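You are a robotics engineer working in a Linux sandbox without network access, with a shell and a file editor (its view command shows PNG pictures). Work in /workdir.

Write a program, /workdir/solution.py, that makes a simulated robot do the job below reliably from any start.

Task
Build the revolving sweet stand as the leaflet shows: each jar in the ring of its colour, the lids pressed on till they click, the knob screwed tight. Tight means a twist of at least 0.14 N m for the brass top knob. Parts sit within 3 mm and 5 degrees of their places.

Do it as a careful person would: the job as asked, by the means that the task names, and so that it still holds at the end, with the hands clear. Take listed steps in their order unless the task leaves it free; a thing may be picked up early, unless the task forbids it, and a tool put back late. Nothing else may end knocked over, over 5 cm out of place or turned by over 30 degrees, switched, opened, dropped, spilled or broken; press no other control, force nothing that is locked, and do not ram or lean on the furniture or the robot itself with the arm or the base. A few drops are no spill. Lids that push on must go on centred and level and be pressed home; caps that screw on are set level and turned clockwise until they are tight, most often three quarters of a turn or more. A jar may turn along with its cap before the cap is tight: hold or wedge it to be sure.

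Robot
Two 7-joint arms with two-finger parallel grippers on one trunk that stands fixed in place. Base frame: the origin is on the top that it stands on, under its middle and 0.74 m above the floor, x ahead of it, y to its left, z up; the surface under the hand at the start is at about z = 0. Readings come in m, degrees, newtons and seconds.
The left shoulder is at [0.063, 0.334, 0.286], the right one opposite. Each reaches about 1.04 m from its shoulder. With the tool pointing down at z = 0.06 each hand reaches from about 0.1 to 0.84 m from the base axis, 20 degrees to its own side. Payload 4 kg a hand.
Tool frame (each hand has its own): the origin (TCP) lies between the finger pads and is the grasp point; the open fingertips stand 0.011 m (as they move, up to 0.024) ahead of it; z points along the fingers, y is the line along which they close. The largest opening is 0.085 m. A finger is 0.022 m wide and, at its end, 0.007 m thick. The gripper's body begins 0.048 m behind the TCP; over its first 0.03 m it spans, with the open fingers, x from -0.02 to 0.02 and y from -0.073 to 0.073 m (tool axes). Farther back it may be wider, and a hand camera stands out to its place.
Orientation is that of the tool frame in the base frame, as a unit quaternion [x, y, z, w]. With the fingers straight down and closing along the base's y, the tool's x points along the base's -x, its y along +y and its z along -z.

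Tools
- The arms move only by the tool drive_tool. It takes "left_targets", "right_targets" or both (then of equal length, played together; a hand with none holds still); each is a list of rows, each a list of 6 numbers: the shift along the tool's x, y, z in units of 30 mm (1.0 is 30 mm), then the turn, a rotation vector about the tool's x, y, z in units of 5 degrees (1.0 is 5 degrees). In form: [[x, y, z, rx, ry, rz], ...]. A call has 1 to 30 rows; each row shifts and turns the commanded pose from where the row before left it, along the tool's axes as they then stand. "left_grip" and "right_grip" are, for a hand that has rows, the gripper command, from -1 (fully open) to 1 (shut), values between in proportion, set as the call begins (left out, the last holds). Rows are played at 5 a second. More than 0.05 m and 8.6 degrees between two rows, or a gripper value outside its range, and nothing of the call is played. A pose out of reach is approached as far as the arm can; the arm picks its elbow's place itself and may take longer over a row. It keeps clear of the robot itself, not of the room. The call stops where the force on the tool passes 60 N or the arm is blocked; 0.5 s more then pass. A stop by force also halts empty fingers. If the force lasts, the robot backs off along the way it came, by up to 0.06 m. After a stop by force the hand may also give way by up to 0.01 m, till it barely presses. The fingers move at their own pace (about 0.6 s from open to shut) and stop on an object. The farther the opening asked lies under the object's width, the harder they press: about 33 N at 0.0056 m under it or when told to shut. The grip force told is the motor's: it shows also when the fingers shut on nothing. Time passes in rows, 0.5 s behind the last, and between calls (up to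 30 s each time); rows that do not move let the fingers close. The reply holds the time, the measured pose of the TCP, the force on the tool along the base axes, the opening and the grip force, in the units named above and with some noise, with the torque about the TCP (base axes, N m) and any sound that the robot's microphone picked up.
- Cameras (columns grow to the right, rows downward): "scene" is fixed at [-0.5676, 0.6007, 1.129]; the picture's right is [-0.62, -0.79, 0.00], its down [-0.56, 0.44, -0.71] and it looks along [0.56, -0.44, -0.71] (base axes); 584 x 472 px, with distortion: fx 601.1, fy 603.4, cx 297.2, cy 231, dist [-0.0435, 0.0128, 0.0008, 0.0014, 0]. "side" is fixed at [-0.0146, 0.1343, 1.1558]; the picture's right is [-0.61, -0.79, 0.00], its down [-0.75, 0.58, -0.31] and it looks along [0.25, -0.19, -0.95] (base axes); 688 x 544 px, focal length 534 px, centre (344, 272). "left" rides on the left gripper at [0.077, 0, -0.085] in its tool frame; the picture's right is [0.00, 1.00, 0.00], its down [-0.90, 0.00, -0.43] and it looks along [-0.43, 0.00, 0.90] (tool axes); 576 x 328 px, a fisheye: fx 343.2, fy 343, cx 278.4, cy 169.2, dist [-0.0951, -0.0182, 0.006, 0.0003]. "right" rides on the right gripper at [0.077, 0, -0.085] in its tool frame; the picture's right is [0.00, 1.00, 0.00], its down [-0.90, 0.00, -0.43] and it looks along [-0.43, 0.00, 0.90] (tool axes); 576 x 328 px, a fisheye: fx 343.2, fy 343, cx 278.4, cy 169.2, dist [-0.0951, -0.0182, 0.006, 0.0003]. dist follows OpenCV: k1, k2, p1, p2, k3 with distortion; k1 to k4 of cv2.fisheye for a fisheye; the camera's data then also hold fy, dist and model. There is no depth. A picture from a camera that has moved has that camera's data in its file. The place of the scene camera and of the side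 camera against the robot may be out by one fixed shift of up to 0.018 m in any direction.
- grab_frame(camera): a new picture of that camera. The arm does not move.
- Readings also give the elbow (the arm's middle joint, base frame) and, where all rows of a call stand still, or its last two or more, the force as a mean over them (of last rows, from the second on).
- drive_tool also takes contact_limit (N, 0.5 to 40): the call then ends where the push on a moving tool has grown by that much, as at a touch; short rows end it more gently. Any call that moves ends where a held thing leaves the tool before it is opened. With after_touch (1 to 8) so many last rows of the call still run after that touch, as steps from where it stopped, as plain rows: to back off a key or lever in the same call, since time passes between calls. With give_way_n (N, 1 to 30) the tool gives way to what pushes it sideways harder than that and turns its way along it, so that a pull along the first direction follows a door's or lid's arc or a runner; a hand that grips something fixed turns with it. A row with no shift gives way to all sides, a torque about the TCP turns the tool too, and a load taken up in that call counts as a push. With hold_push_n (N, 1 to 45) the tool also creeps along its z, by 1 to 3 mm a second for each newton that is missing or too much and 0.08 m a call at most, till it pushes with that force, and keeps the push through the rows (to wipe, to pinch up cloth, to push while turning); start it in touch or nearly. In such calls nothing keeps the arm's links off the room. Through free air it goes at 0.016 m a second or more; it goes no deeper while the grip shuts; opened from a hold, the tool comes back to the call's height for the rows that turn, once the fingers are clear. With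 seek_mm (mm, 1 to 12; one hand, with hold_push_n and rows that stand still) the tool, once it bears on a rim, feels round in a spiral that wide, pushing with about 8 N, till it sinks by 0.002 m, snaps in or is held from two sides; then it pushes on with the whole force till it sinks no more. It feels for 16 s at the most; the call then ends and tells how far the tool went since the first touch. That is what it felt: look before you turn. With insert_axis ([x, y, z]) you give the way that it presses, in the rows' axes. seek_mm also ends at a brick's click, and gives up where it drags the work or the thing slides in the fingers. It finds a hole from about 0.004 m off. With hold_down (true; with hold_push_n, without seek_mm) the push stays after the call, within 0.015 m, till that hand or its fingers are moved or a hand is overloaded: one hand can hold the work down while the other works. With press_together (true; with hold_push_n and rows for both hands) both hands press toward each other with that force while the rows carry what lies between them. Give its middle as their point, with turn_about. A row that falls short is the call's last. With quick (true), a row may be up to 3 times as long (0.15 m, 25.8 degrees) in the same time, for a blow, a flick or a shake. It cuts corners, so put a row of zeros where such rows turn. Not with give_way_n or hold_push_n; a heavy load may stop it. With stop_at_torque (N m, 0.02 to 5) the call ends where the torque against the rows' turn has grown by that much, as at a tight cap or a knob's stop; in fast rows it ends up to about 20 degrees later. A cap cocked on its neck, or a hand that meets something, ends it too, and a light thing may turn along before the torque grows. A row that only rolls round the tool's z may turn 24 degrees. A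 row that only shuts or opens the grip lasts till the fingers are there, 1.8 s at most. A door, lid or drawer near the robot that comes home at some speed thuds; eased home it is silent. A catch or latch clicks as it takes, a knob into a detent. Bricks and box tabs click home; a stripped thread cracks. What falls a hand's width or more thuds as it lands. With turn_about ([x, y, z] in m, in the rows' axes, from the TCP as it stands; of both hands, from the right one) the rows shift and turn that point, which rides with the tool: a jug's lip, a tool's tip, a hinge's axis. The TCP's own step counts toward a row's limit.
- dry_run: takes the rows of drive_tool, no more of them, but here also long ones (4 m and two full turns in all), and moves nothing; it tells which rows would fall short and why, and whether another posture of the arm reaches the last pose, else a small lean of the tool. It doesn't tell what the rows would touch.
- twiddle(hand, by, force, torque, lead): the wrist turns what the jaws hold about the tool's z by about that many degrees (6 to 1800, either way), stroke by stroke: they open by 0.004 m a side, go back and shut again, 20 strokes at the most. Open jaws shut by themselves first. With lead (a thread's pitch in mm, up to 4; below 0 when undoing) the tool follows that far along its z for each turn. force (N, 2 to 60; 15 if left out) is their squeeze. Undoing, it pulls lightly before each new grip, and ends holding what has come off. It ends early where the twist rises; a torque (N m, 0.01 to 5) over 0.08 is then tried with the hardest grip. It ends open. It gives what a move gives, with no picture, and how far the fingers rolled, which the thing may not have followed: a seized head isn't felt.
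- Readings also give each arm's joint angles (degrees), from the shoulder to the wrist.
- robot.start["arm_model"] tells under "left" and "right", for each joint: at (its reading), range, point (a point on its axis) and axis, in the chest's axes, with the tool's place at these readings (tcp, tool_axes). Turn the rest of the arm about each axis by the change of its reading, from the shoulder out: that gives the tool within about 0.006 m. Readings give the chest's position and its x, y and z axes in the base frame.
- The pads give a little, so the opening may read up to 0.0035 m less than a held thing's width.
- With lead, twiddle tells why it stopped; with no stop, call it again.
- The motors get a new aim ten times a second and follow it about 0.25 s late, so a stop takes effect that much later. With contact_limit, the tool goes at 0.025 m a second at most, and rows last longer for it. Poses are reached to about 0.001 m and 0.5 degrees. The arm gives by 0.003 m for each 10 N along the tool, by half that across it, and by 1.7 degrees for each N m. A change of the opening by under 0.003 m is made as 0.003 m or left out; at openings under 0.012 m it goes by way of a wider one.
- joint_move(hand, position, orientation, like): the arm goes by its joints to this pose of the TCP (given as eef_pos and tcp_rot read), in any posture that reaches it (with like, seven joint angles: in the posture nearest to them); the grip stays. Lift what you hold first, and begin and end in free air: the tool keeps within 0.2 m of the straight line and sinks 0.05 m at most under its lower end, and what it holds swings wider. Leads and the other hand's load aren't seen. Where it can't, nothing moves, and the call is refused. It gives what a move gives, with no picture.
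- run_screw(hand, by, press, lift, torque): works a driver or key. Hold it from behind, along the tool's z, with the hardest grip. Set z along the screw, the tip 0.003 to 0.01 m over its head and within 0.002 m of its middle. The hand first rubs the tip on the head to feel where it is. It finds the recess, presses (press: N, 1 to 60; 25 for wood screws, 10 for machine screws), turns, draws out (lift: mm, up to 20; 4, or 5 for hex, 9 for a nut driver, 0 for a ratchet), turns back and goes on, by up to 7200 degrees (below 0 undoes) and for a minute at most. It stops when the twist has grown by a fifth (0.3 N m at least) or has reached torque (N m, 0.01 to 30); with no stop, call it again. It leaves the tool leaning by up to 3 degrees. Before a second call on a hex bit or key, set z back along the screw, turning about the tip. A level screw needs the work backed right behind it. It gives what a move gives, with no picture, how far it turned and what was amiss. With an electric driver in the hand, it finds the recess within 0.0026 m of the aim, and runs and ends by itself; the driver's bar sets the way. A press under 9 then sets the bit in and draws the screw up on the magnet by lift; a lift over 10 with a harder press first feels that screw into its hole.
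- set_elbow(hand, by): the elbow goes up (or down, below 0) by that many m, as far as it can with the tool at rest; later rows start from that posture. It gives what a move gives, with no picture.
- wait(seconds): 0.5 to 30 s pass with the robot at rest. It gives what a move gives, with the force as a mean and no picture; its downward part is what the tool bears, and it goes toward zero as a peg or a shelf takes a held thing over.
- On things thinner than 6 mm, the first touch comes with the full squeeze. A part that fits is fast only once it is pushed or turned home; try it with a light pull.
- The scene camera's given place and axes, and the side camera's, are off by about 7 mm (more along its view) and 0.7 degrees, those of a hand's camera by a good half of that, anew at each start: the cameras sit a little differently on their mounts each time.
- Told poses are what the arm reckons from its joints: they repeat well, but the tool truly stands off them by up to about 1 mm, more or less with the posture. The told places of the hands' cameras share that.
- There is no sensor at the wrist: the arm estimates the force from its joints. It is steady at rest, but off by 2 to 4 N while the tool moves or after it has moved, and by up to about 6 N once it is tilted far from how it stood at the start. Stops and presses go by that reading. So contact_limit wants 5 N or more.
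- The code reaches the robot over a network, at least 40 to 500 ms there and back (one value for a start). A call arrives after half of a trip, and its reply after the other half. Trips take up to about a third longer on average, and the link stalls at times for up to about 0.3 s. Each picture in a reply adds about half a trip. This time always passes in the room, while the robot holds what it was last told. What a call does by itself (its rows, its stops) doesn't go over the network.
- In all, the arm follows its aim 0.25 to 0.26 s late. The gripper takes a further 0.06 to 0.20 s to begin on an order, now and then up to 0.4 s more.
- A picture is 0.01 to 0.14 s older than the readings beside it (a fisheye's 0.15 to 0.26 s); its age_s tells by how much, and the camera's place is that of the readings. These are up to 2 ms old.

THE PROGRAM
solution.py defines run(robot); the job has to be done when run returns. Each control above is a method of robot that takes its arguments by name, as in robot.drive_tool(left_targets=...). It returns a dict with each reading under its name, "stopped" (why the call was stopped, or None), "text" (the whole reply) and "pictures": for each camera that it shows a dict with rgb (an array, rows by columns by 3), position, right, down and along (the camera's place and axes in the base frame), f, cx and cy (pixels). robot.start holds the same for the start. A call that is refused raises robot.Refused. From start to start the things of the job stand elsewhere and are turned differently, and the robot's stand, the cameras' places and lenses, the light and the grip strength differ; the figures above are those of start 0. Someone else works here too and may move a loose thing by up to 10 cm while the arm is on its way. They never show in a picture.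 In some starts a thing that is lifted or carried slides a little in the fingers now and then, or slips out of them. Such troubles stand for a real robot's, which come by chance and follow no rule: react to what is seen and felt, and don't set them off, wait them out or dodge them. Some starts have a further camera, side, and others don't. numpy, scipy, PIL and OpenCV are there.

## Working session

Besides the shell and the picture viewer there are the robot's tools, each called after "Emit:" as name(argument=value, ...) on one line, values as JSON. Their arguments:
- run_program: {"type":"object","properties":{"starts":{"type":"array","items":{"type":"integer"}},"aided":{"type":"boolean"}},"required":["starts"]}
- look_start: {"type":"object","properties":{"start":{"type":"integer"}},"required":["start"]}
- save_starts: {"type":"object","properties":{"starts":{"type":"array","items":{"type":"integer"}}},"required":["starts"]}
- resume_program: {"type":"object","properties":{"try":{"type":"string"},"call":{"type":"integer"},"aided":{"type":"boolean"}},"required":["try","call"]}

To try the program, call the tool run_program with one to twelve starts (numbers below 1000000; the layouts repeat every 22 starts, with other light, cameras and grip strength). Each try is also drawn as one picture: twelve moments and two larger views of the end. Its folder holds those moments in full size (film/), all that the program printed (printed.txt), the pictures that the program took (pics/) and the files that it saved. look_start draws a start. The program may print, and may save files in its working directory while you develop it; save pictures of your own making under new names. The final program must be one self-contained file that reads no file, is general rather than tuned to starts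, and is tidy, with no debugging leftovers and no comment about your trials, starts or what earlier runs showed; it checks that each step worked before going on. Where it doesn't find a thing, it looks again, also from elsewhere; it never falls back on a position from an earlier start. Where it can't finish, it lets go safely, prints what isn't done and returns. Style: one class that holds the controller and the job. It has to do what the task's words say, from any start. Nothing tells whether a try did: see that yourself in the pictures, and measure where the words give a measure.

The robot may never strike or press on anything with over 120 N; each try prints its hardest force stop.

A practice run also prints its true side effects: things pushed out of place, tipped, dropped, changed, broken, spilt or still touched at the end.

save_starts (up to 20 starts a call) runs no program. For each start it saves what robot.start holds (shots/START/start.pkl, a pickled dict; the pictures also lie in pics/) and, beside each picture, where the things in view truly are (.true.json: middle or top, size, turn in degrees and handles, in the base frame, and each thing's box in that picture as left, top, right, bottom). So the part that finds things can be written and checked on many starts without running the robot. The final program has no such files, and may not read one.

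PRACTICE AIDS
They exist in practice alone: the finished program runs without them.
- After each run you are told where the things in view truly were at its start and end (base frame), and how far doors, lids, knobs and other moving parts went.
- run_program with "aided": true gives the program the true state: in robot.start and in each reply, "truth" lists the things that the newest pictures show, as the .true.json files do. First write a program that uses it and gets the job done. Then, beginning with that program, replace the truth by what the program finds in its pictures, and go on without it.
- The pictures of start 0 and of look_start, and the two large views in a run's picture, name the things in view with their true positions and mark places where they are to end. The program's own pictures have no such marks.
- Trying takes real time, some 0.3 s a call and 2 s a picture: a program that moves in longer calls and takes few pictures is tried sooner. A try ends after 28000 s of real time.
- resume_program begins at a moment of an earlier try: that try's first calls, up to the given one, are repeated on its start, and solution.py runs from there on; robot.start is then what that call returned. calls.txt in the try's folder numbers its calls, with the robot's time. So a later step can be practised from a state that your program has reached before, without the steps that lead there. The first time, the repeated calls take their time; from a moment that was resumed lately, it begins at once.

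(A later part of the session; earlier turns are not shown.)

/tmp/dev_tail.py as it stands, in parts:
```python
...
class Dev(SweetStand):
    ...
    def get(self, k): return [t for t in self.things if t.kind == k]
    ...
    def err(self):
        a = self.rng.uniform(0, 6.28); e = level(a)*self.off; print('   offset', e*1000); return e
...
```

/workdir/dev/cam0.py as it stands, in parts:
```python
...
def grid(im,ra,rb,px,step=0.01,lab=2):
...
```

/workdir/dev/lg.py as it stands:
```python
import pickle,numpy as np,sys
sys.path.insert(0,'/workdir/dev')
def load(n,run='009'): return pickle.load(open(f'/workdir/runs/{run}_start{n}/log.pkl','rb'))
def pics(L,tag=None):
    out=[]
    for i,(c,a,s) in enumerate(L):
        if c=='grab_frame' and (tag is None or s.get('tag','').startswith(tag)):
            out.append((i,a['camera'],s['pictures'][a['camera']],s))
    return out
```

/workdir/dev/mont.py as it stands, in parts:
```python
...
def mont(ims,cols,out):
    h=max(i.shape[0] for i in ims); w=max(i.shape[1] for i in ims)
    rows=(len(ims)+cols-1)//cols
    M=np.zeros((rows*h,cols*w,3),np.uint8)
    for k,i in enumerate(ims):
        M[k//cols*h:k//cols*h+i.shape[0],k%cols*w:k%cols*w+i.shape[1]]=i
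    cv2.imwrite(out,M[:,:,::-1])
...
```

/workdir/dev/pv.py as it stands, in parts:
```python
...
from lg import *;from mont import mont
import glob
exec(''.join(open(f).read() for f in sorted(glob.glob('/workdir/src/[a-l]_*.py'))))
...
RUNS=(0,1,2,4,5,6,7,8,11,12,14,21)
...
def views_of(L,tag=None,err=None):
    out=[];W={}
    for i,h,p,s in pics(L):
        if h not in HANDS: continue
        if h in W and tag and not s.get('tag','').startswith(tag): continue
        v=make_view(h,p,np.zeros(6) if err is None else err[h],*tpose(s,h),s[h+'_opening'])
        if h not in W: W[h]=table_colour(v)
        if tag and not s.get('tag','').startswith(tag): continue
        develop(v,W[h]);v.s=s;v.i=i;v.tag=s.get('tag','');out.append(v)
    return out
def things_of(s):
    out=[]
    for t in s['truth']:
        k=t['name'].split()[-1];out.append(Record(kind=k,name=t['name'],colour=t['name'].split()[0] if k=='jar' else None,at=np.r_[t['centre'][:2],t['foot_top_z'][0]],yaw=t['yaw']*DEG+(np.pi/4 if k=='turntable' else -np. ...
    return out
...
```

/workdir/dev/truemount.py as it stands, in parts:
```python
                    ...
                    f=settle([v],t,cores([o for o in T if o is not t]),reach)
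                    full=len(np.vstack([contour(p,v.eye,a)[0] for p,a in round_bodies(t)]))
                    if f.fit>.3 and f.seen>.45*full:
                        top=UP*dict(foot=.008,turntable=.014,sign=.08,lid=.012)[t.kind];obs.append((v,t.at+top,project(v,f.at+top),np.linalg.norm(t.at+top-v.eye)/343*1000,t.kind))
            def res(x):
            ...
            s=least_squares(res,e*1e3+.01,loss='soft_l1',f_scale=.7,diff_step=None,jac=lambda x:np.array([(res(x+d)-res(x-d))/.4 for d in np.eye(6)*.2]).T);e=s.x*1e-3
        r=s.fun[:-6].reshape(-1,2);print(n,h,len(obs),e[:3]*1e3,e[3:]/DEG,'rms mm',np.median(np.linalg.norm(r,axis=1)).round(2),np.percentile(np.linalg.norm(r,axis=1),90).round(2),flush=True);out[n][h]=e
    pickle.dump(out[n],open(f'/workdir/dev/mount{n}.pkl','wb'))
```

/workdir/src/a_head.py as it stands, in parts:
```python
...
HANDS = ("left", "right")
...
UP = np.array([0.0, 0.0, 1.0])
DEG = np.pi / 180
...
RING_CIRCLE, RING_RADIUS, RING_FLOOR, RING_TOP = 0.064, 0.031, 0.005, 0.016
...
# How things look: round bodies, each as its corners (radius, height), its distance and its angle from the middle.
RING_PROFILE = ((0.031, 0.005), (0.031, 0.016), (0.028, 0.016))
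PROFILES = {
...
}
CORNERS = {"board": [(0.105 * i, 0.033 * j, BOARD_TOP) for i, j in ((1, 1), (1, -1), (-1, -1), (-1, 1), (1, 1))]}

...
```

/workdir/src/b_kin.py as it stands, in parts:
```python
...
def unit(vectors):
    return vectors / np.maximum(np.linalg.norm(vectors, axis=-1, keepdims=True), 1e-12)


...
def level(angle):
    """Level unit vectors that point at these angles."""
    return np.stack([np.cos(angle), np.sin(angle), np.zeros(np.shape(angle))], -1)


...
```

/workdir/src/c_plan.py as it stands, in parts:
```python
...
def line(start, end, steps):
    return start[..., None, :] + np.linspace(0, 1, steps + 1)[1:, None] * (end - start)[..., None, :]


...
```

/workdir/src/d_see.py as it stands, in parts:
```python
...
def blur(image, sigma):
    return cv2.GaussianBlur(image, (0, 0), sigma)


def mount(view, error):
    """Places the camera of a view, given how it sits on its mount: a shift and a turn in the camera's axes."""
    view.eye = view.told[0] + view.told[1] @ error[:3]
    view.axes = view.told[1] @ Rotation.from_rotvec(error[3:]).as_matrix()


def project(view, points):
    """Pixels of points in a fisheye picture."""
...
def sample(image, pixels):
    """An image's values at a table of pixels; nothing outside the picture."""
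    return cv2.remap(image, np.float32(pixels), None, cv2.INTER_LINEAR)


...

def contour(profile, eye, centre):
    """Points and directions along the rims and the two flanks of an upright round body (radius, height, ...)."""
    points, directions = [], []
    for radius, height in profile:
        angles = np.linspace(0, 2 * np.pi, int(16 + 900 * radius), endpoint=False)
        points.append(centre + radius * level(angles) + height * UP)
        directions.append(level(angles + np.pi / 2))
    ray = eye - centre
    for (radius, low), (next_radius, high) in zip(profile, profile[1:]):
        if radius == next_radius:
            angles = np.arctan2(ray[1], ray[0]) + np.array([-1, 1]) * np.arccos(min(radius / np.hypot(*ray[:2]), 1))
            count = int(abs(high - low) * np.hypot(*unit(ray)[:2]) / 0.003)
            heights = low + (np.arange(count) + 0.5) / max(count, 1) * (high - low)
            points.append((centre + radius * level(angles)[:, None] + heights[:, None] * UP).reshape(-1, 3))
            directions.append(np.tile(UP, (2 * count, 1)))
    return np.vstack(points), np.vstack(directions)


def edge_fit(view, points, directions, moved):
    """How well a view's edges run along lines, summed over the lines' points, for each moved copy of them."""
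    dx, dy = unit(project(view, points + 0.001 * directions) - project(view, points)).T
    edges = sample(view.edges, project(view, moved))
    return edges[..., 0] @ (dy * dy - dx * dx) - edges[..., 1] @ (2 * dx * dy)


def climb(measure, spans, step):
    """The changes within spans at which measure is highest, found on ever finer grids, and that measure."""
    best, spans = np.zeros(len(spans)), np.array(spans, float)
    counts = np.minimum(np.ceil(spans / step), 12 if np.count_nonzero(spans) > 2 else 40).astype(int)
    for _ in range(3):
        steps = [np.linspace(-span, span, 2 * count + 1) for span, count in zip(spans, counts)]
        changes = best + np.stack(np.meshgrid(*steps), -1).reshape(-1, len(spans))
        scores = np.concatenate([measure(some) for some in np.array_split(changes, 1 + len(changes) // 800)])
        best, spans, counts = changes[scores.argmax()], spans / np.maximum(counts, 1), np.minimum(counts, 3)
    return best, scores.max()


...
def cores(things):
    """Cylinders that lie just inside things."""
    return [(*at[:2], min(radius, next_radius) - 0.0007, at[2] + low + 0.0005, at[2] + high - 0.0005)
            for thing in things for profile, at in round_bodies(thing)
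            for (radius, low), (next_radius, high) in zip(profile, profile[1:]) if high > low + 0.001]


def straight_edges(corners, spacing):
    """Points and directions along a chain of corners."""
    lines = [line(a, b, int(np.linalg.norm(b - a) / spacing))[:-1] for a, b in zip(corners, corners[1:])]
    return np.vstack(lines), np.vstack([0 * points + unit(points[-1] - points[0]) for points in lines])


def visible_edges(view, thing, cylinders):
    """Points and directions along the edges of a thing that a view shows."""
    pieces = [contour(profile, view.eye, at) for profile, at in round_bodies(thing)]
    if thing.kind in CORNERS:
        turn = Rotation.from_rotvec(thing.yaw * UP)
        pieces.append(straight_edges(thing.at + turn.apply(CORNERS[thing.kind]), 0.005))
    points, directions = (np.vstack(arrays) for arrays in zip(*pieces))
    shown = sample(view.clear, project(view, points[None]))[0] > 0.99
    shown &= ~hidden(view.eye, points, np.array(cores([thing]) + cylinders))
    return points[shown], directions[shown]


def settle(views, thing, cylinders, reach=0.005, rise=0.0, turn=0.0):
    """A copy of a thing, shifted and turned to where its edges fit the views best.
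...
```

```bash
cd /workdir/dev && cat >> pv.py <<'E'
def tmount(n): return pickle.load(open(f'/workdir/dev/mount{n}.pkl','rb'))
E
cat > heat.py <<'E'
from pv import *
G=dict(foot=((.066,.08),(-.004,.016)),washer=((.002,.019),(-.006,.012)),turntable=((.09,.102),(-.004,.012)),ring=((.024,.035),(0,.022)),sign=((.002,.03),(.045,.09)),knob=((.004,.018),(-.003,.026)),jar=((.016,.03),(-.003,.09)),lid=((.002,.03),(-.003,.032)))
H={k:0 for k in G};N={k:0 for k in G};ST=.0004
for n in RUNS:
    for v in views_of(load(n),None,tmount(n)):
        if not v.tag.startswith(('look','after')): continue
        T=[t for t in things_of(v.s) if t.kind in G and t.tilt<2]
        for t in T:
            d=np.linalg.norm(t.at-v.eye)
            if d>(.4 if t.kind=='foot' else .27) or t.at[2]>.025: continue
            O=cores([o for o in T if o is not t])
            f=settle([v],t,O,.002)
            if f.seen<25 or f.fit<.1: continue
            at=f.at if t.kind not in('knob','jar') else t.at
            for k,c in [(t.kind,at)]+([('ring',at+.064*level(t.yaw+q*np.pi/2)) for q in range(4)] if t.kind=='turntable' else []):
                if k=='jar' and N[k]>1500: continue
                r,z=np.meshgrid(np.arange(*G[k][0],ST),np.arange(*G[k][1],ST));a=np.arange(36)*10*DEG
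                P=c+r.mean()*level(a)+z.mean()*UP;ok=sample(v.clear,project(v,P[None]))[0]>.99
                if ok.sum()<10: continue
                M=c+r.reshape(-1,1,1)*level(a[ok])+z.reshape(-1,1,1)*UP
                H[k]=H[k]+edge_fit(v,P[ok],level(a[ok]+np.pi/2),M).reshape(r.shape);N[k]+=ok.sum()
ims=[]
for k in G:
    h=H[k]/N[k];pk=(h==ndimage.maximum_filter(h,7))&(h>.12)
    print(k,N[k],[(round((G[k][0][0]+j*ST)*1e3,1),round((G[k][1][0]+i*ST)*1e3,1),round(float(h[i,j]),2)) for i,j in zip(*np.nonzero(pk))])
    ims.append(cv2.resize(cv2.applyColorMap(np.uint8(np.clip(h[::-1]/h.max(),0,1)*255),cv2.COLORMAP_JET)[...,::-1],None,fx=3,fy=3,interpolation=cv2.INTER_NEAREST))
mont(ims,8,'/workdir/v/a.png')
E
time python3 heat.py
```

```text
foot 700 [(np.float64(79.6), np.float64(-4.0), 0.14), (np.float64(75.2), np.float64(0.4), 0.5), (np.float64(74.8), np.float64(7.6), 0.34), (np.float64(70.8), np.float64(12.4), 0.2)]
washer 432 [(np.float64(2.0), np.float64(-6.0), 0.17), (np.float64(6.4), np.float64(-6.0), 0.19), (np.float64(18.8), np.float64(-4.8), 0.14), (np.float64(10.0), np.float64(-3.6), 0.27), (np.float64(6.0), np.float64(-2.0), 0.35), (np.float64(15.6), np.float64(0.0), 0.38), (np.float64(2.0), np.float64(0.4), 0.19), (np.float64(10.4), np.float64(0.8), 0.31), (np.float64(15.6), np.float64(3.6), 0.79), (np.float64(5.2), np.float64(4.0), 0.92), (np.float64(10.0), np.float64(6.8), 0.44), (np.float64(4.0), np.float64(8.0), 0.42), (np.float64(5.6), np.float64(8.8), 0.39)]
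turntable 353 [(np.float64(94.8), np.float64(2.8), 0.17), (np.float64(98.0), np.float64(4.4), 0.55), (np.float64(90.4), np.float64(5.6), 0.18), (np.float64(98.0), np.float64(8.8), 0.2), (np.float64(95.2), np.float64(10.4), 0.2), (np.float64(91.2), np.float64(11.2), 0.19), (np.float64(99.2), np.float64(11.2), 0.21)]
ring 1694 [(np.float64(26.0), np.float64(1.2), 0.21), (np.float64(29.6), np.float64(3.6), 0.56), (np.float64(26.8), np.float64(5.6), 0.44), (np.float64(34.8), np.float64(9.2), 0.28), (np.float64(31.2), np.float64(12.4), 0.36), (np.float64(27.6), np.float64(14.8), 0.69), (np.float64(30.8), np.float64(16.0), 0.76)]
sign 540 [(np.float64(26.4), np.float64(57.0), 0.32), (np.float64(18.8), np.float64(62.2), 0.13), (np.float64(26.4), np.float64(63.8), 0.23), (np.float64(21.2), np.float64(68.2), 0.13), (np.float64(2.4), np.float64(71.0), 0.14), (np.float64(2.4), np.float64(79.4), 0.16), (np.float64(26.4), np.float64(83.4), 0.96), (np.float64(5.2), np.float64(85.4), 1.13)]
knob 648 [(np.float64(17.6), np.float64(-2.2), 0.2), (np.float64(14.4), np.float64(1.8), 0.3), (np.float64(13.6), np.float64(12.2), 0.41), (np.float64(11.2), np.float64(18.2), 0.34), (np.float64(7.6), np.float64(23.4), 0.19)]
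jar 1533 [(np.float64(24.4), np.float64(2.6), 0.23), (np.float64(20.8), np.float64(4.2), 0.14), (np.float64(26.8), np.float64(12.2), 0.22), (np.float64(26.4), np.float64(15.8), 0.22), (np.float64(26.4), np.float64(19.8), 0.23), (np.float64(26.0), np.float64(25.8), 0.19), (np.float64(20.8), np.float64(27.4), 0.12), (np.float64(26.8), np.float64(37.0), 0.22), (np.float64(22.8), np.float64(42.2), 0.16), (np.float64(26.8), np.float64(51.8), 0.24), (np.float64(26.4), np.float64(53.4), 0.24), (np.float64(26.8), np.float64(63.4), 0.28), (np.float64(19.2), np.float64(71.0), 0.18), (np.float64(18.4), np.float64(73.0), 0.17), (np.float64(21.6), np.float64(81.8), 0.22)]
lid 2765 [(np.float64(26.8), np.float64(1.8), 0.26), (np.float64(29.6), np.float64(4.2), 0.32), (np.float64(4.8), np.float64(6.6), 0.15), (np.float64(26.0), np.float64(9.8), 0.91), (np.float64(12.0), np.float64(15.4), 0.13), (np.float64(8.8), np.float64(16.2), 0.32), (np.float64(8.8), np.float64(24.6), 0.56), (np.float64(6.0), np.float64(27.8), 0.75)]
real	0m40.197s
user	0m35.857s
sys	0m1.438s
```

View /workdir/v/a.png

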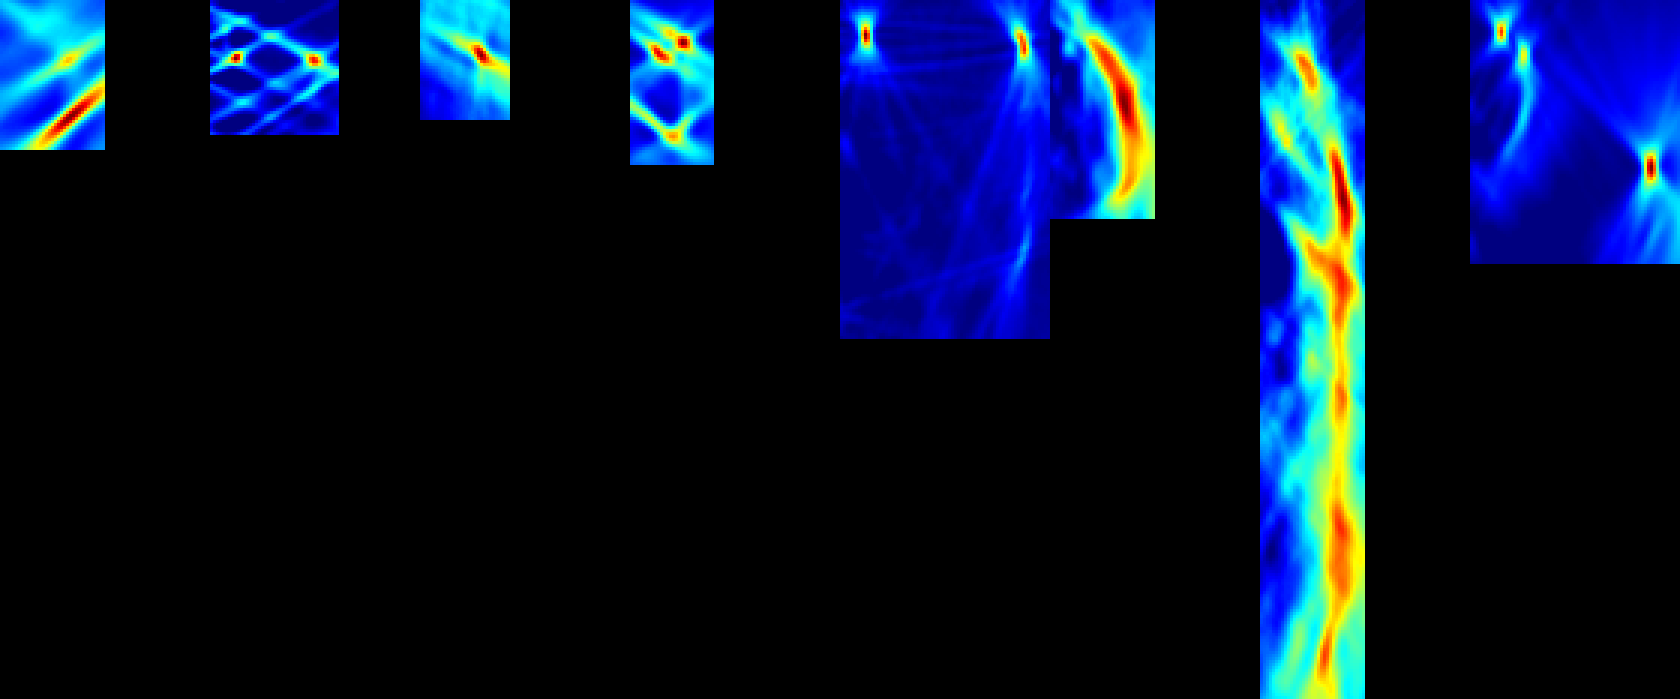

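```bash
cd /workdir && python3 - <<'E'
s=open('src/d_see.py').read()
a=s.index('def contour(');b=s.index('def edge_fit(')
s=s[:a]+'''def contour(view, profile, centre, outline):
    """Points and directions along the rims and the two flanks of an upright round body, or along its outline only."""
    rims = [(radius, angle, height) for radius, height in profile
            for angle in np.linspace(0, 2 * np.pi, int(20 + 900 * radius), endpoint=False)]
    radii, angles, heights = np.array(rims).T
    points, directions = centre + radii[:, None] * level(angles) + heights[:, None] * UP, level(angles + np.pi / 2)
    if outline:
        index = cv2.convexHull(project(view, points), returnPoints=False)[:, 0]
        points, directions = points[index], directions[index]
    ray = view.eye - centre
    for (radius, low), (next_radius, high) in zip(profile, profile[1:]):
        if radius == next_radius and (count := int((high - low) * np.hypot(*unit(ray)[:2]) / 0.003)):
            angles = np.arctan2(ray[1], ray[0]) + np.array([-1, 1]) * np.arccos(min(radius / np.hypot(*ray[:2]), 1))
            heights = low + (np.arange(count) + 0.5) / count * (high - low)
            points = np.vstack([points, *(centre + radius * level(angles)[:, None] + heights[:, None] * UP)])
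            directions = np.vstack([directions, np.tile(UP, (2 * count, 1))])
    return points, directions


'''+s[b:]
s=s.replace('[contour(profile, view.eye, at) for profile','[contour(view, profile, at, thing.kind in ("foot", "knob", "jar")) for profile')
open('src/d_see.py','w').write(s)
s=open('src/a_head.py').read()
a=s.index('RING_PROFILE =');b=s.index('CORNERS =')
s=s[:a]+'''RING_PROFILE = ((0.0308, 0.0045), (0.0308, 0.0158), (0.0277, 0.0152))
PROFILES = {
    "foot": [(((0.075, 0.0003), (0.075, 0.0075)), 0, 0), (((0.005, 0.03), (0.005, 0.17)), 0, 0)],
    "washer": [(((0.0156, 0.0002), (0.0156, 0.0037), (0.0053, 0.004)), 0, 0)],
    "turntable": [(((0.098, 0), (0.098, 0.0045)), 0, 0), (((0.014, 0.005), (0.014, 0.05), (0.0055, 0.05)), 0, 0)]
    + [(RING_PROFILE, RING_CIRCLE, quarter * np.pi / 2) for quarter in range(4)],
    "sign": [(((0.0105, 0), (0.0105, 0.05), (0.0264, 0.057), (0.0264, 0.0835), (0.0052, 0.085)), 0, 0)],
    "knob": [(((0.014, 0.001), (0.014, 0.011), (0.0129, 0.015), (0.0112, 0.018), (0.007, 0.0212)), 0, 0)],
    "jar": [(((0.0245, 0.001), (0.0266, 0.005), (0.0266, 0.064), (0.022, 0.082)), 0, 0)],
    "lid": [(((0.026, 0), (0.026, 0.0098)), 0, 0), (((0.0088, 0.021), (0.0088, 0.0246), (0.006, 0.0278)), 0, 0)],
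    "board": [(((0.004, 0.01), (0.004, 0.045)), 0.075, 0)],
}
'''+s[b:]
open('src/a_head.py','w').write(s)
s=open('dev/truemount.py').read()
s=s.replace("contour(p,v.eye,a)[0]","contour(v,p,a,t.kind=='foot')[0]").replace("foot=.008","foot=.004")
open('dev/truemount.py','w').write(s)
s=open('dev/pv.py').read()
s=s.replace("        if h not in W: W","""        if os.environ.get('TCP'):
            v.told=(v.tcp+v.tool@[.077,0,-.085],v.tool@Rotation.from_euler('xyz',[-25.5,0,90],degrees=True).as_matrix());mount(v,np.zeros(6) if err is None else err[h])
        if h not in W: W""").replace('import glob','import glob,os')
open('dev/pv.py','w').write(s)
E
cd dev; export OMP_NUM_THREADS=1; for t in 1 ""; do export TCP=$t; (python3 truemount.py 0 1 2 4 5 6 > /tmp/m1 2>&1 & python3 truemount.py 7 8 11 12 14 21 > /tmp/m2 2>&1; wait); cat /tmp/m1 /tmp/m2 | awk '{a+=$(NF-1);b+=$NF;printf "%s/%s ",$(NF-1),$NF}END{print "\n",a/NR,b/NR}'; done
```

```text
0.46/1.84 0.43/1.98 0.93/1.99 0.22/1.0 0.35/1.84 0.18/0.93 0.46/1.54 0.43/1.88 1.11/1.93 0.39/1.41 0.53/3.46 0.56/2.03 0.27/1.03 0.1/1.82 0.18/1.19 0.6/1.98 0.53/1.99 0.46/2.64 0.39/1.3 0.83/1.94 0.72/2.23 0.87/2.29 0.88/2.09 0.29/1.41 
 0.507083 1.8225
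0.31/1.07 0.28/1.68 0.71/1.95 0.27/1.2 0.77/1.9 0.38/1.43 0.79/2.01 0.52/1.92 0.63/1.68 0.38/1.75 0.37/2.57 1.52/2.12 0.22/1.35 0.14/2.18 1.04/2.07 0.6/1.9 1.3/2.29 0.3/2.01 0.37/1.33 0.74/1.92 0.89/3.1 1.05/2.06 1.44/2.11 0.78/1.88 
 0.658333 1.895
```

```bash
cd /workdir/dev; ls ../src; export OMP_NUM_THREADS=1; cat >> truemount.py <<'E'
E
python3 - <<'E'
s=open('truemount.py').read()
s=s.replace("        r=s.fun[:-6].reshape(-1,2);","        if os.environ.get('V'):\n            for (v,p,uv,k,kind),q in zip(obs,s.fun[:-6].reshape(-1,2)):print('  ',v.i,v.tag[:5],kind,round(k*343),q,round(p[2],3),uv.round())\n        r=s.fun[:-6].reshape(-1,2);")
open('truemount.py','w').write(s)
E
TCP=1 V=1 python3 truemount.py 8 | head -48
```

```text
a_head.py
b_kin.py
c_plan.py
d_see.py
m_class.py
   9 surve foot 642 [-0.05 -0.02] 0.004 [179. 141.]
   9 surve lid 775 [0.06 0.  ] 0.012 [284. 261.]
   9 surve lid 681 [ 0.01 -0.01] 0.012 [253. 205.]
   9 surve lid 709 [-0.01  0.01] 0.012 [199. 221.]
   9 surve lid 812 [0.05 0.02] 0.012 [243. 281.]
   11 surve foot 663 [ 0.05 -0.04] 0.004 [328. 175.]
   11 surve turntable 676 [0.88 1.76] 0.014 [174. 170.]
   11 surve sign 705 [-0.09  0.02] 0.08 [ 61. 121.]
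   11 surve lid 705 [ 0.07 -0.14] 0.012 [441.  49.]
   11 surve lid 651 [ 0.05 -0.1 ] 0.012 [382.  92.]
   11 surve lid 682 [ 0.08 -0.08] 0.012 [409. 144.]
   11 surve lid 742 [0.69 1.78] 0.012 [472.  90.]
   13 surve foot 754 [ 0.09 -0.02] 0.004 [357. 256.]
   13 surve turntable 705 [ 0.   -0.01] 0.014 [232. 195.]
   13 surve sign 694 [-0.07 -0.03] 0.08 [153.  92.]
   13 surve lid 858 [-1.22 -2.1 ] 0.012 [481. 189.]
   13 surve lid 779 [ 0.12 -0.06] 0.012 [427. 206.]
   13 surve lid 894 [ 0.15 -0.08] 0.012 [489. 230.]
   33 after turntable 483 [0.98 0.64] 0.014 [237. 132.]
   33 after sign 679 [1.03 0.61] 0.08 [168. 217.]
   58 look  sign 165 [-0.43  0.25] 0.08 [283. 178.]
   68 look  sign 166 [-0.5  -0.33] 0.08 [282. 179.]
   82 after sign 223 [-0.08 -0.02] 0.164 [280. 181.]
   82 after lid 510 [-0.44 -0.54] 0.012 [ 35. 129.]
   82 after lid 421 [-0.28 -0.66] 0.012 [121. 163.]
   82 after lid 400 [-0.73 -0.67] 0.012 [153.  70.]
   82 after lid 507 [-0.66 -0.94] 0.012 [46. 51.]
   107 after lid 360 [0.36 0.86] 0.012 [439.  56.]
   110 look  lid 273 [-0.17  0.07] 0.012 [550.  73.]
   110 look  lid 357 [-0.16 -0.01] 0.012 [558. 168.]
   121 after turntable 302 [-0.15 -1.08] 0.046 [289. 116.]
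   121 after sign 210 [ 0.   -0.07] 0.164 [293. 216.]
   125 look  lid 273 [-0.38  0.48] 0.012 [ 25. 106.]
   138 after sign 229 [-0.15 -0.03] 0.164 [278. 185.]
   138 after lid 511 [-0.53 -0.22] 0.012 [522. 127.]
   138 after lid 399 [-0.07  0.1 ] 0.012 [446.  82.]
   138 after lid 432 [-0.11 -0.14] 0.012 [395. 157.]
   138 after lid 552 [-1.2   1.29] 0.012 [490. 184.]
   234 look  lid 191 [ 0.22 -0.25] 0.012 [282. 144.]
   248 after sign 198 [0.37 0.61] 0.164 [215. 219.]
   248 after lid 217 [0.75 0.01] 0.125 [140. 127.]
   248 after lid 248 [ 0.06 -0.21] 0.125 [299. 214.]
   248 after lid 192 [-0.09  0.01] 0.125 [282. 106.]
8 left 43 [-1.23  3.3  -0.37] [ 0.02 -0.16 -0.25] rms mm 0.18 1.19
   2 surve lid 575 [-0.25  1.51] 0.012 [249.   0.]
   2 surve lid 584 [-0.02 -0.25] 0.012 [183.  17.]
   4 surve foot 730 [-0.04 -0.07] 0.004 [ 97. 113.]
   4 surve turntable 850 [-0.07 -0.19] 0.014 [42. 24.]
```

```bash
cd /workdir && python3 - <<'E'
s=open('src/d_see.py').read()
s=s.replace("counts = np.minimum(np.ceil(spans / step), 12 if np.count_nonzero(spans) > 2 else 40).astype(int)","counts = np.clip(np.ceil(spans / step), 3, 12 if np.count_nonzero(spans) > 2 else 40).astype(int) * (spans > 0)")
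open('src/d_see.py','w').write(s)
E
cd dev; export OMP_NUM_THREADS=1; for t in "" 1; do export TCP=$t; (python3 truemount.py 0 1 2 4 5 6 > /tmp/m1 2>&1 & python3 truemount.py 7 8 11 12 14 21 > /tmp/m2 2>&1; wait); cat /tmp/m1 /tmp/m2 | awk '{a+=$(NF-1);b+=$NF;printf "%s/%s ",$(NF-1),$NF}END{print "\n",a/NR,b/NR}'; done; V=1 python3 truemount.py 8 | head -24
```

```text
0.63/1.12 0.57/1.22 0.89/2.05 0.51/1.18 0.81/1.54 0.55/0.91 0.82/1.7 0.64/1.39 0.89/1.52 0.75/1.64 0.7/1.69 1.25/2.24 0.63/1.05 0.57/1.52 1.03/1.72 0.73/1.55 1.18/2.12 0.7/1.57 0.56/1.2 0.76/1.26 0.83/2.86 1.04/1.98 1.33/2.45 0.83/1.49 
 0.8 1.62375
0.61/1.24 0.63/1.38 0.94/2.09 0.6/1.06 0.65/0.97 0.56/0.88 0.61/1.17 0.58/1.18 1.11/1.73 0.67/1.28 0.72/2.01 0.74/1.49 0.66/1.01 0.54/1.81 0.71/1.06 0.73/1.61 0.63/1.16 0.71/1.72 0.55/1.24 0.86/1.55 0.77/2.27 0.92/1.98 0.98/2.03 0.51/1.12 
 0.707917 1.46
   9 surve foot 642 [-0.63  0.36] 0.004 [179. 141.]
   9 surve lid 775 [ 0.23 -0.01] 0.012 [284. 261.]
   9 surve lid 681 [ 0.62 -0.55] 0.012 [253. 205.]
   9 surve lid 709 [-0.08  0.41] 0.012 [199. 221.]
   9 surve lid 812 [-0.74 -0.33] 0.012 [243. 281.]
   11 surve foot 663 [0.74 0.01] 0.004 [328. 175.]
   11 surve turntable 676 [0.5 1.4] 0.014 [174. 170.]
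   11 surve sign 705 [0.25 0.97] 0.08 [ 61. 120.]
   11 surve lid 705 [ 0.07 -0.56] 0.012 [441.  49.]
   11 surve lid 651 [ 0.23 -0.07] 0.012 [382.  92.]
   11 surve lid 682 [0.78 0.29] 0.012 [409. 144.]
   11 surve lid 742 [0.7  0.61] 0.012 [472.  90.]
   13 surve foot 754 [ 0.22 -0.88] 0.004 [357. 257.]
   13 surve turntable 705 [-0.43  0.16] 0.014 [233. 195.]
   13 surve sign 694 [-0.5  -0.48] 0.08 [154.  92.]
   13 surve lid 858 [-0.87 -0.99] 0.012 [481. 189.]
   13 surve lid 779 [0.78 0.23] 0.012 [426. 206.]
   13 surve lid 894 [-0.51  0.41] 0.012 [489. 230.]
   33 after turntable 483 [0.86 0.64] 0.014 [237. 132.]
   33 after sign 680 [1.45 0.4 ] 0.08 [167. 217.]
   58 look  sign 165 [-0.41  0.23] 0.08 [283. 178.]
   68 look  sign 166 [-0.47 -0.35] 0.08 [282. 179.]
   82 after sign 223 [-0.06 -0.03] 0.164 [280. 181.]
   82 after lid 510 [-0.33 -0.63] 0.012 [ 35. 129.]Traceback (most recent call last):
  File "/workdir/dev/truemount.py", line 28, in <module>
    r=s.fun[:-6].reshape(-1,2);print(n,h,len(obs),e[:3]*1e3,e[3:]/DEG,'rms mm',np.median(np.linalg.norm(r,axis=1)).round(2),np.percentile(np.linalg.norm(r,axis=1),90).round(2),flush=True);out[n][h]=e
                               ~~~~~^^^^^^^^^^^^^^^^^^^^^^^^^^^^^^^^^^^^^^^^^^^^^^^^^^^^^^^^^^^^^^^^^^^^^^^^^^^^^^^^^^^^^^^^^^^^^^^^^^^^^^^^^^^^^^^^^^^^^^^^^^^^^^^^^^^^^^^^^^^^^^^^^^^^^^^
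BrokenPipeError: [Errno 32] Broken pipe
Exception ignored on flushing sys.stdout:
BrokenPipeError: [Errno 32] Broken pipe
```

```bash
cd /workdir/dev; export OMP_NUM_THREADS=1 TCP=1; python3 truemount.py 8 > /dev/null; cat > pads.py <<'E'
from pv import *
from scipy.optimize import minimize
def pad(p,side):
    hx,yi,yo,tip,back=p
    return np.array([(hx,side*yo,back),(hx,side*yo,tip),(hx,side*yi,tip),(-hx,side*yi,tip),(-hx,side*yi,tip-.02)])
p0=np.array([.011,.0425,.0495,.011,-.005]);R=[]
for n in RUNS:
    V=views_of(load(n),'survey',tmount(n))
    for h in HANDS:
        W=[v for v in V if v.hand==h];o=[]
        for side in(-1,1):
            P,D=straight_edges(pad(p0,side),.0007)
            def m(c): return sum(edge_fit(v,v.tcp+P@v.tool.T,D@v.tool.T,v.tcp+(P+np.c_[c,0*c[:,0]][:,None])@v.tool.T) for v in W)
            c,s=climb(m,(.005,.005),.0004);o+=[*c*1e3,s/len(P)/3]
        print(n,h,np.array(o),W[0].opening);R.append(o)
print(np.mean(R,0),np.std(R,0))
v=W[0];im=cv2.resize((255*(v.rgb/255)**.55).astype(np.uint8),None,fx=3,fy=3,interpolation=cv2.INTER_CUBIC)
for side in(-1,1):
    for u in project(v,v.tcp+straight_edges(pad(p0,side),.001)[0]@v.tool.T):cv2.circle(im,(int(u[0]*3+1.5),int(u[1]*3+1.5)),1,(255,0,0),-1)
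mont([im[570:]],1,'/workdir/v/a.png')
E
python3 pads.py
```

```text
0 left [-0.21 -0.38  0.84 -0.38  0.43  0.8 ] 0.0851
0 right [-0.38 -0.26  0.89 -0.38  0.56  0.98] 0.0851
1 left [-0.38 -0.17  0.74 -0.94  0.73  0.68] 0.0851
1 right [ 0.43 -0.09  0.88  0.21  0.04  0.99] 0.0851
2 left [ 0.17 -0.3   0.84 -0.38  0.17  0.87] 0.0851
2 right [ 0.17 -0.13  0.89 -0.21  0.6   0.92] 0.0851
4 left [-0.73 -0.51  0.9  -0.43  0.3   0.81] 0.0851
4 right [-0.   -0.64  0.68 -0.13  0.21  0.83] 0.0851
5 left [-1.15 -1.62  0.97 -1.32  0.17  0.95] 0.0852
5 right [0.51 1.88 0.85 1.15 2.14 0.91] 0.0852
6 left [-1.62 -1.84  0.78 -2.14 -0.94  0.98] 0.0851
6 right [-1.41  0.09  0.88 -1.28  1.15  0.93] 0.0851
7 left [ 1.11 -0.13  0.93  1.11  0.    0.93] 0.0853
7 right [1.03 1.2  0.85 1.62 2.35 0.86] 0.0853
8 left [-0.13  0.17  0.87 -0.09  0.73  0.9 ] 0.0853
8 right [-0.43 -0.26  0.98 -0.51  0.81  0.68] 0.0853
11 left [-0.77 -0.21  0.75 -0.38  0.6   0.74] 0.085
11 right [ 0.   -0.43  0.83 -0.13  0.21  0.85] 0.085
12 left [-0.34 -0.3   0.93 -0.17  0.3   0.94] 0.0851
12 right [ 0.43 -0.21  0.83  0.64 -0.21  0.78] 0.0851
14 left [ 0.3  -0.51  0.79 -0.09  0.26  0.81] 0.0851
14 right [-0.26 -0.43  0.86 -0.34  0.6   0.91] 0.0851
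21 left [-0.17 -0.13  0.75 -0.51  1.03  0.7 ] 0.0851
21 right [-0.09 -0.3   0.82 -0.09  0.43  0.9 ] 0.0851
[-0.16 -0.23  0.85 -0.22  0.53  0.86] [0.65 0.7  0.07 0.79 0.66 0.09]
```

View /workdir/v/a.png

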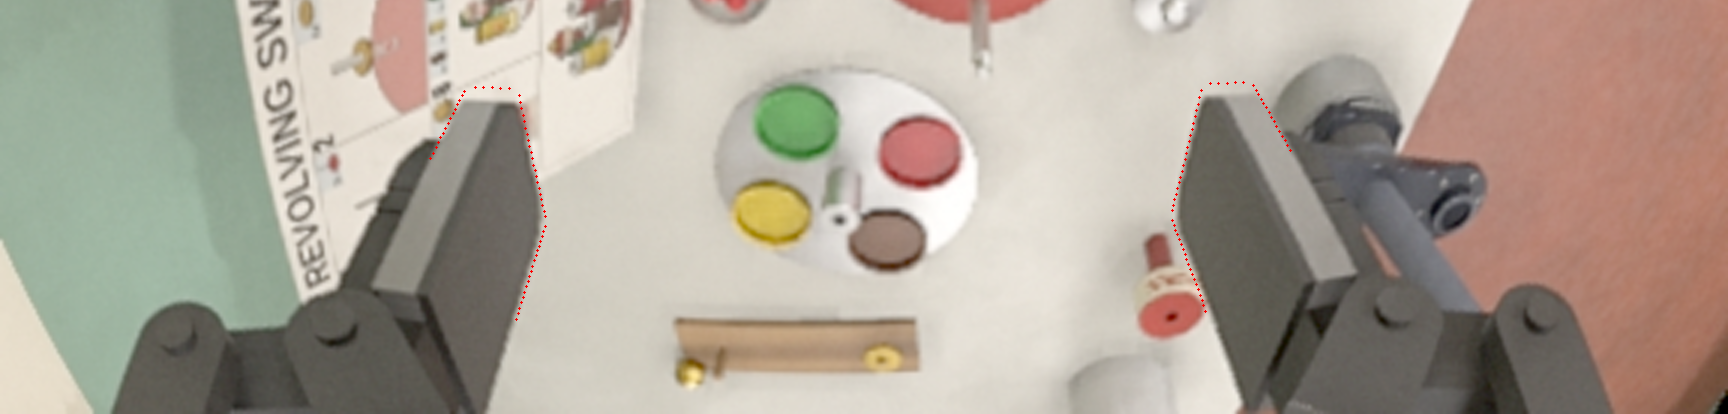

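```bash
cd /workdir/dev; export OMP_NUM_THREADS=1 TCP=1; cat > pads2.py <<'E'
from pv import *
from scipy.optimize import minimize
def pad(p,side):
    hn,hf,yi,yo,tip=p
    return np.array([(hn,side*yo,tip-.015),(hn,side*yo,tip),(hn,side*yi,tip),(-hf,side*yi,tip),(-hf,side*yi,tip-.02)])
def se(c):
    L=[line(a,b,n)[:-1] for a,b,n in zip(c,c[1:],(12,12,20,16))];return np.vstack(L),np.vstack([0*p+unit(p[-1]-p[0]) for p in L])
S=[]
for n in (0,1,2,4,8,11,12,14,21):
    V=views_of(load(n),'survey',tmount(n))
    for h in HANDS: S.append([v for v in V if v.hand==h])
def total(p,show=False):
    T=0;C=[]
    for W in S:
        P,D=(np.vstack(a) for a in zip(*[se(pad(p,s)) for s in(-1,1)]))
        def m(c): return sum(edge_fit(v,v.tcp+P@v.tool.T,D@v.tool.T,v.tcp+(P+c[:,None])@v.tool.T) for v in W[1:])
        c,s=climb(m,(.0015,.0015,.0015),.0005);T+=s/len(P)/2/len(S);C.append(c)
    if show: print(T,p*1e3,np.mean(C,0)*1e3,np.std(C,0)*1e3)
    return T,np.mean(C,0)
p=np.array([.011,.011,.0427,.0495,.0105])
for it in range(3):
    for j in (1,2,3):
        ds=np.array([-.0006,-.0003,0,.0003,.0006])/(1+it);sc=[total(p+d*np.eye(5)[j])[0] for d in ds];p[j]+=ds[np.argmax(sc)]
    t,c=total(p,True);p+=[c[0],-c[0],0,0,c[2]]
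total(p,True)
E
time python3 pads2.py
```

```text
0.8699502 [11.  10.4 42.7 49.5 10.5] [-0.12  0.06  0.3 ] [0.22 0.2  0.38]
0.88675624 [10.88 10.22 42.7  49.65 10.8 ] [-0.27  0.05 -0.02] [0.21 0.2  0.37]
0.9000555 [10.61 10.29 42.6  49.85 10.78] [-0.24  0.06 -0.48] [0.19 0.2  0.47]
0.9026148 [10.36 10.54 42.6  49.85 10.3 ] [0.02 0.05 0.11] [0.2 0.2 0.4]
real	0m15.587s
user	0m14.599s
sys	0m0.514s
```

```bash
cd /workdir/dev; export OMP_NUM_THREADS=1 TCP=1; cat > leaf.py <<'E'
from pv import *
# photo-consistency of the sheet's plane, then its flattened picture
D=[]
for n in (0,1,2,4,8,11,12,14,21):
    V=views_of(load(n),'survey',tmount(n));t=[t for t in things_of(load(n)[0][2]) if t.kind=='leaflet'][0];D.append((V,t))
def flat(v,t,f0,f1,px=.002):
    u,z=np.meshgrid(np.arange(-.24,.24,px),np.arange(.29,-.02,-px));P=t.at*[1,1,0]+(f0+(f1-f0)*z/.265)[...,None]*level(t.yaw)+u[...,None]*level(t.yaw+np.pi/2)+z[...,None]*UP
    uv=project(v,P);return sample(v.rgb,uv),sample(v.clear,uv)*((abs(u)<.2)&(z>.01)&(z<.255))
def score(f0,f1):
    s=[]
    for V,t in D:
        F=[flat(v,t,f0,f1) for v in V];F=[(blur(a[...,1],1)-blur(a[...,1],6),cv2.erode(m,np.ones((9,9)))>.99) for a,m in F]
        for (a,m),(b,k) in itertools.combinations(F,2):
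            if (m&k).sum()>6000: s.append(np.corrcoef(a[m&k],b[m&k])[0,1])
    return np.mean(s)
for f0 in (.088,.092,.096,.1): print(f0,[round(float(score(f0,f1)),2) for f1 in (-.04,-.05,-.055,-.06,-.065,-.07)])
f0,f1=map(float,sys.argv[1:3]);A=B=0
for V,t in D:
    for v in V:
        a,m=flat(v,t,f0,f1,.0005);m=(a.sum(2)>0)*1.;A=A+a*m[...,None];B=B+m
from cam0 import grid
mont([grid((A/np.maximum(B,1)[...,None]).astype(np.uint8),(-.24,.24),(-.02,.29),.0005,.02,1)],1,'/workdir/v/a.png')
E
time python3 leaf.py .094 -.057
```

```text
0.088 [0.64, 0.75, 0.68, 0.53, 0.43, 0.37]
0.092 [0.65, 0.83, 0.79, 0.65, 0.52, 0.44]
0.096 [0.62, 0.86, 0.88, 0.76, 0.64, 0.53]
0.1 [0.54, 0.81, 0.9, 0.84, 0.73, 0.64]
real	0m13.089s
user	0m11.802s
sys	0m0.997s
```

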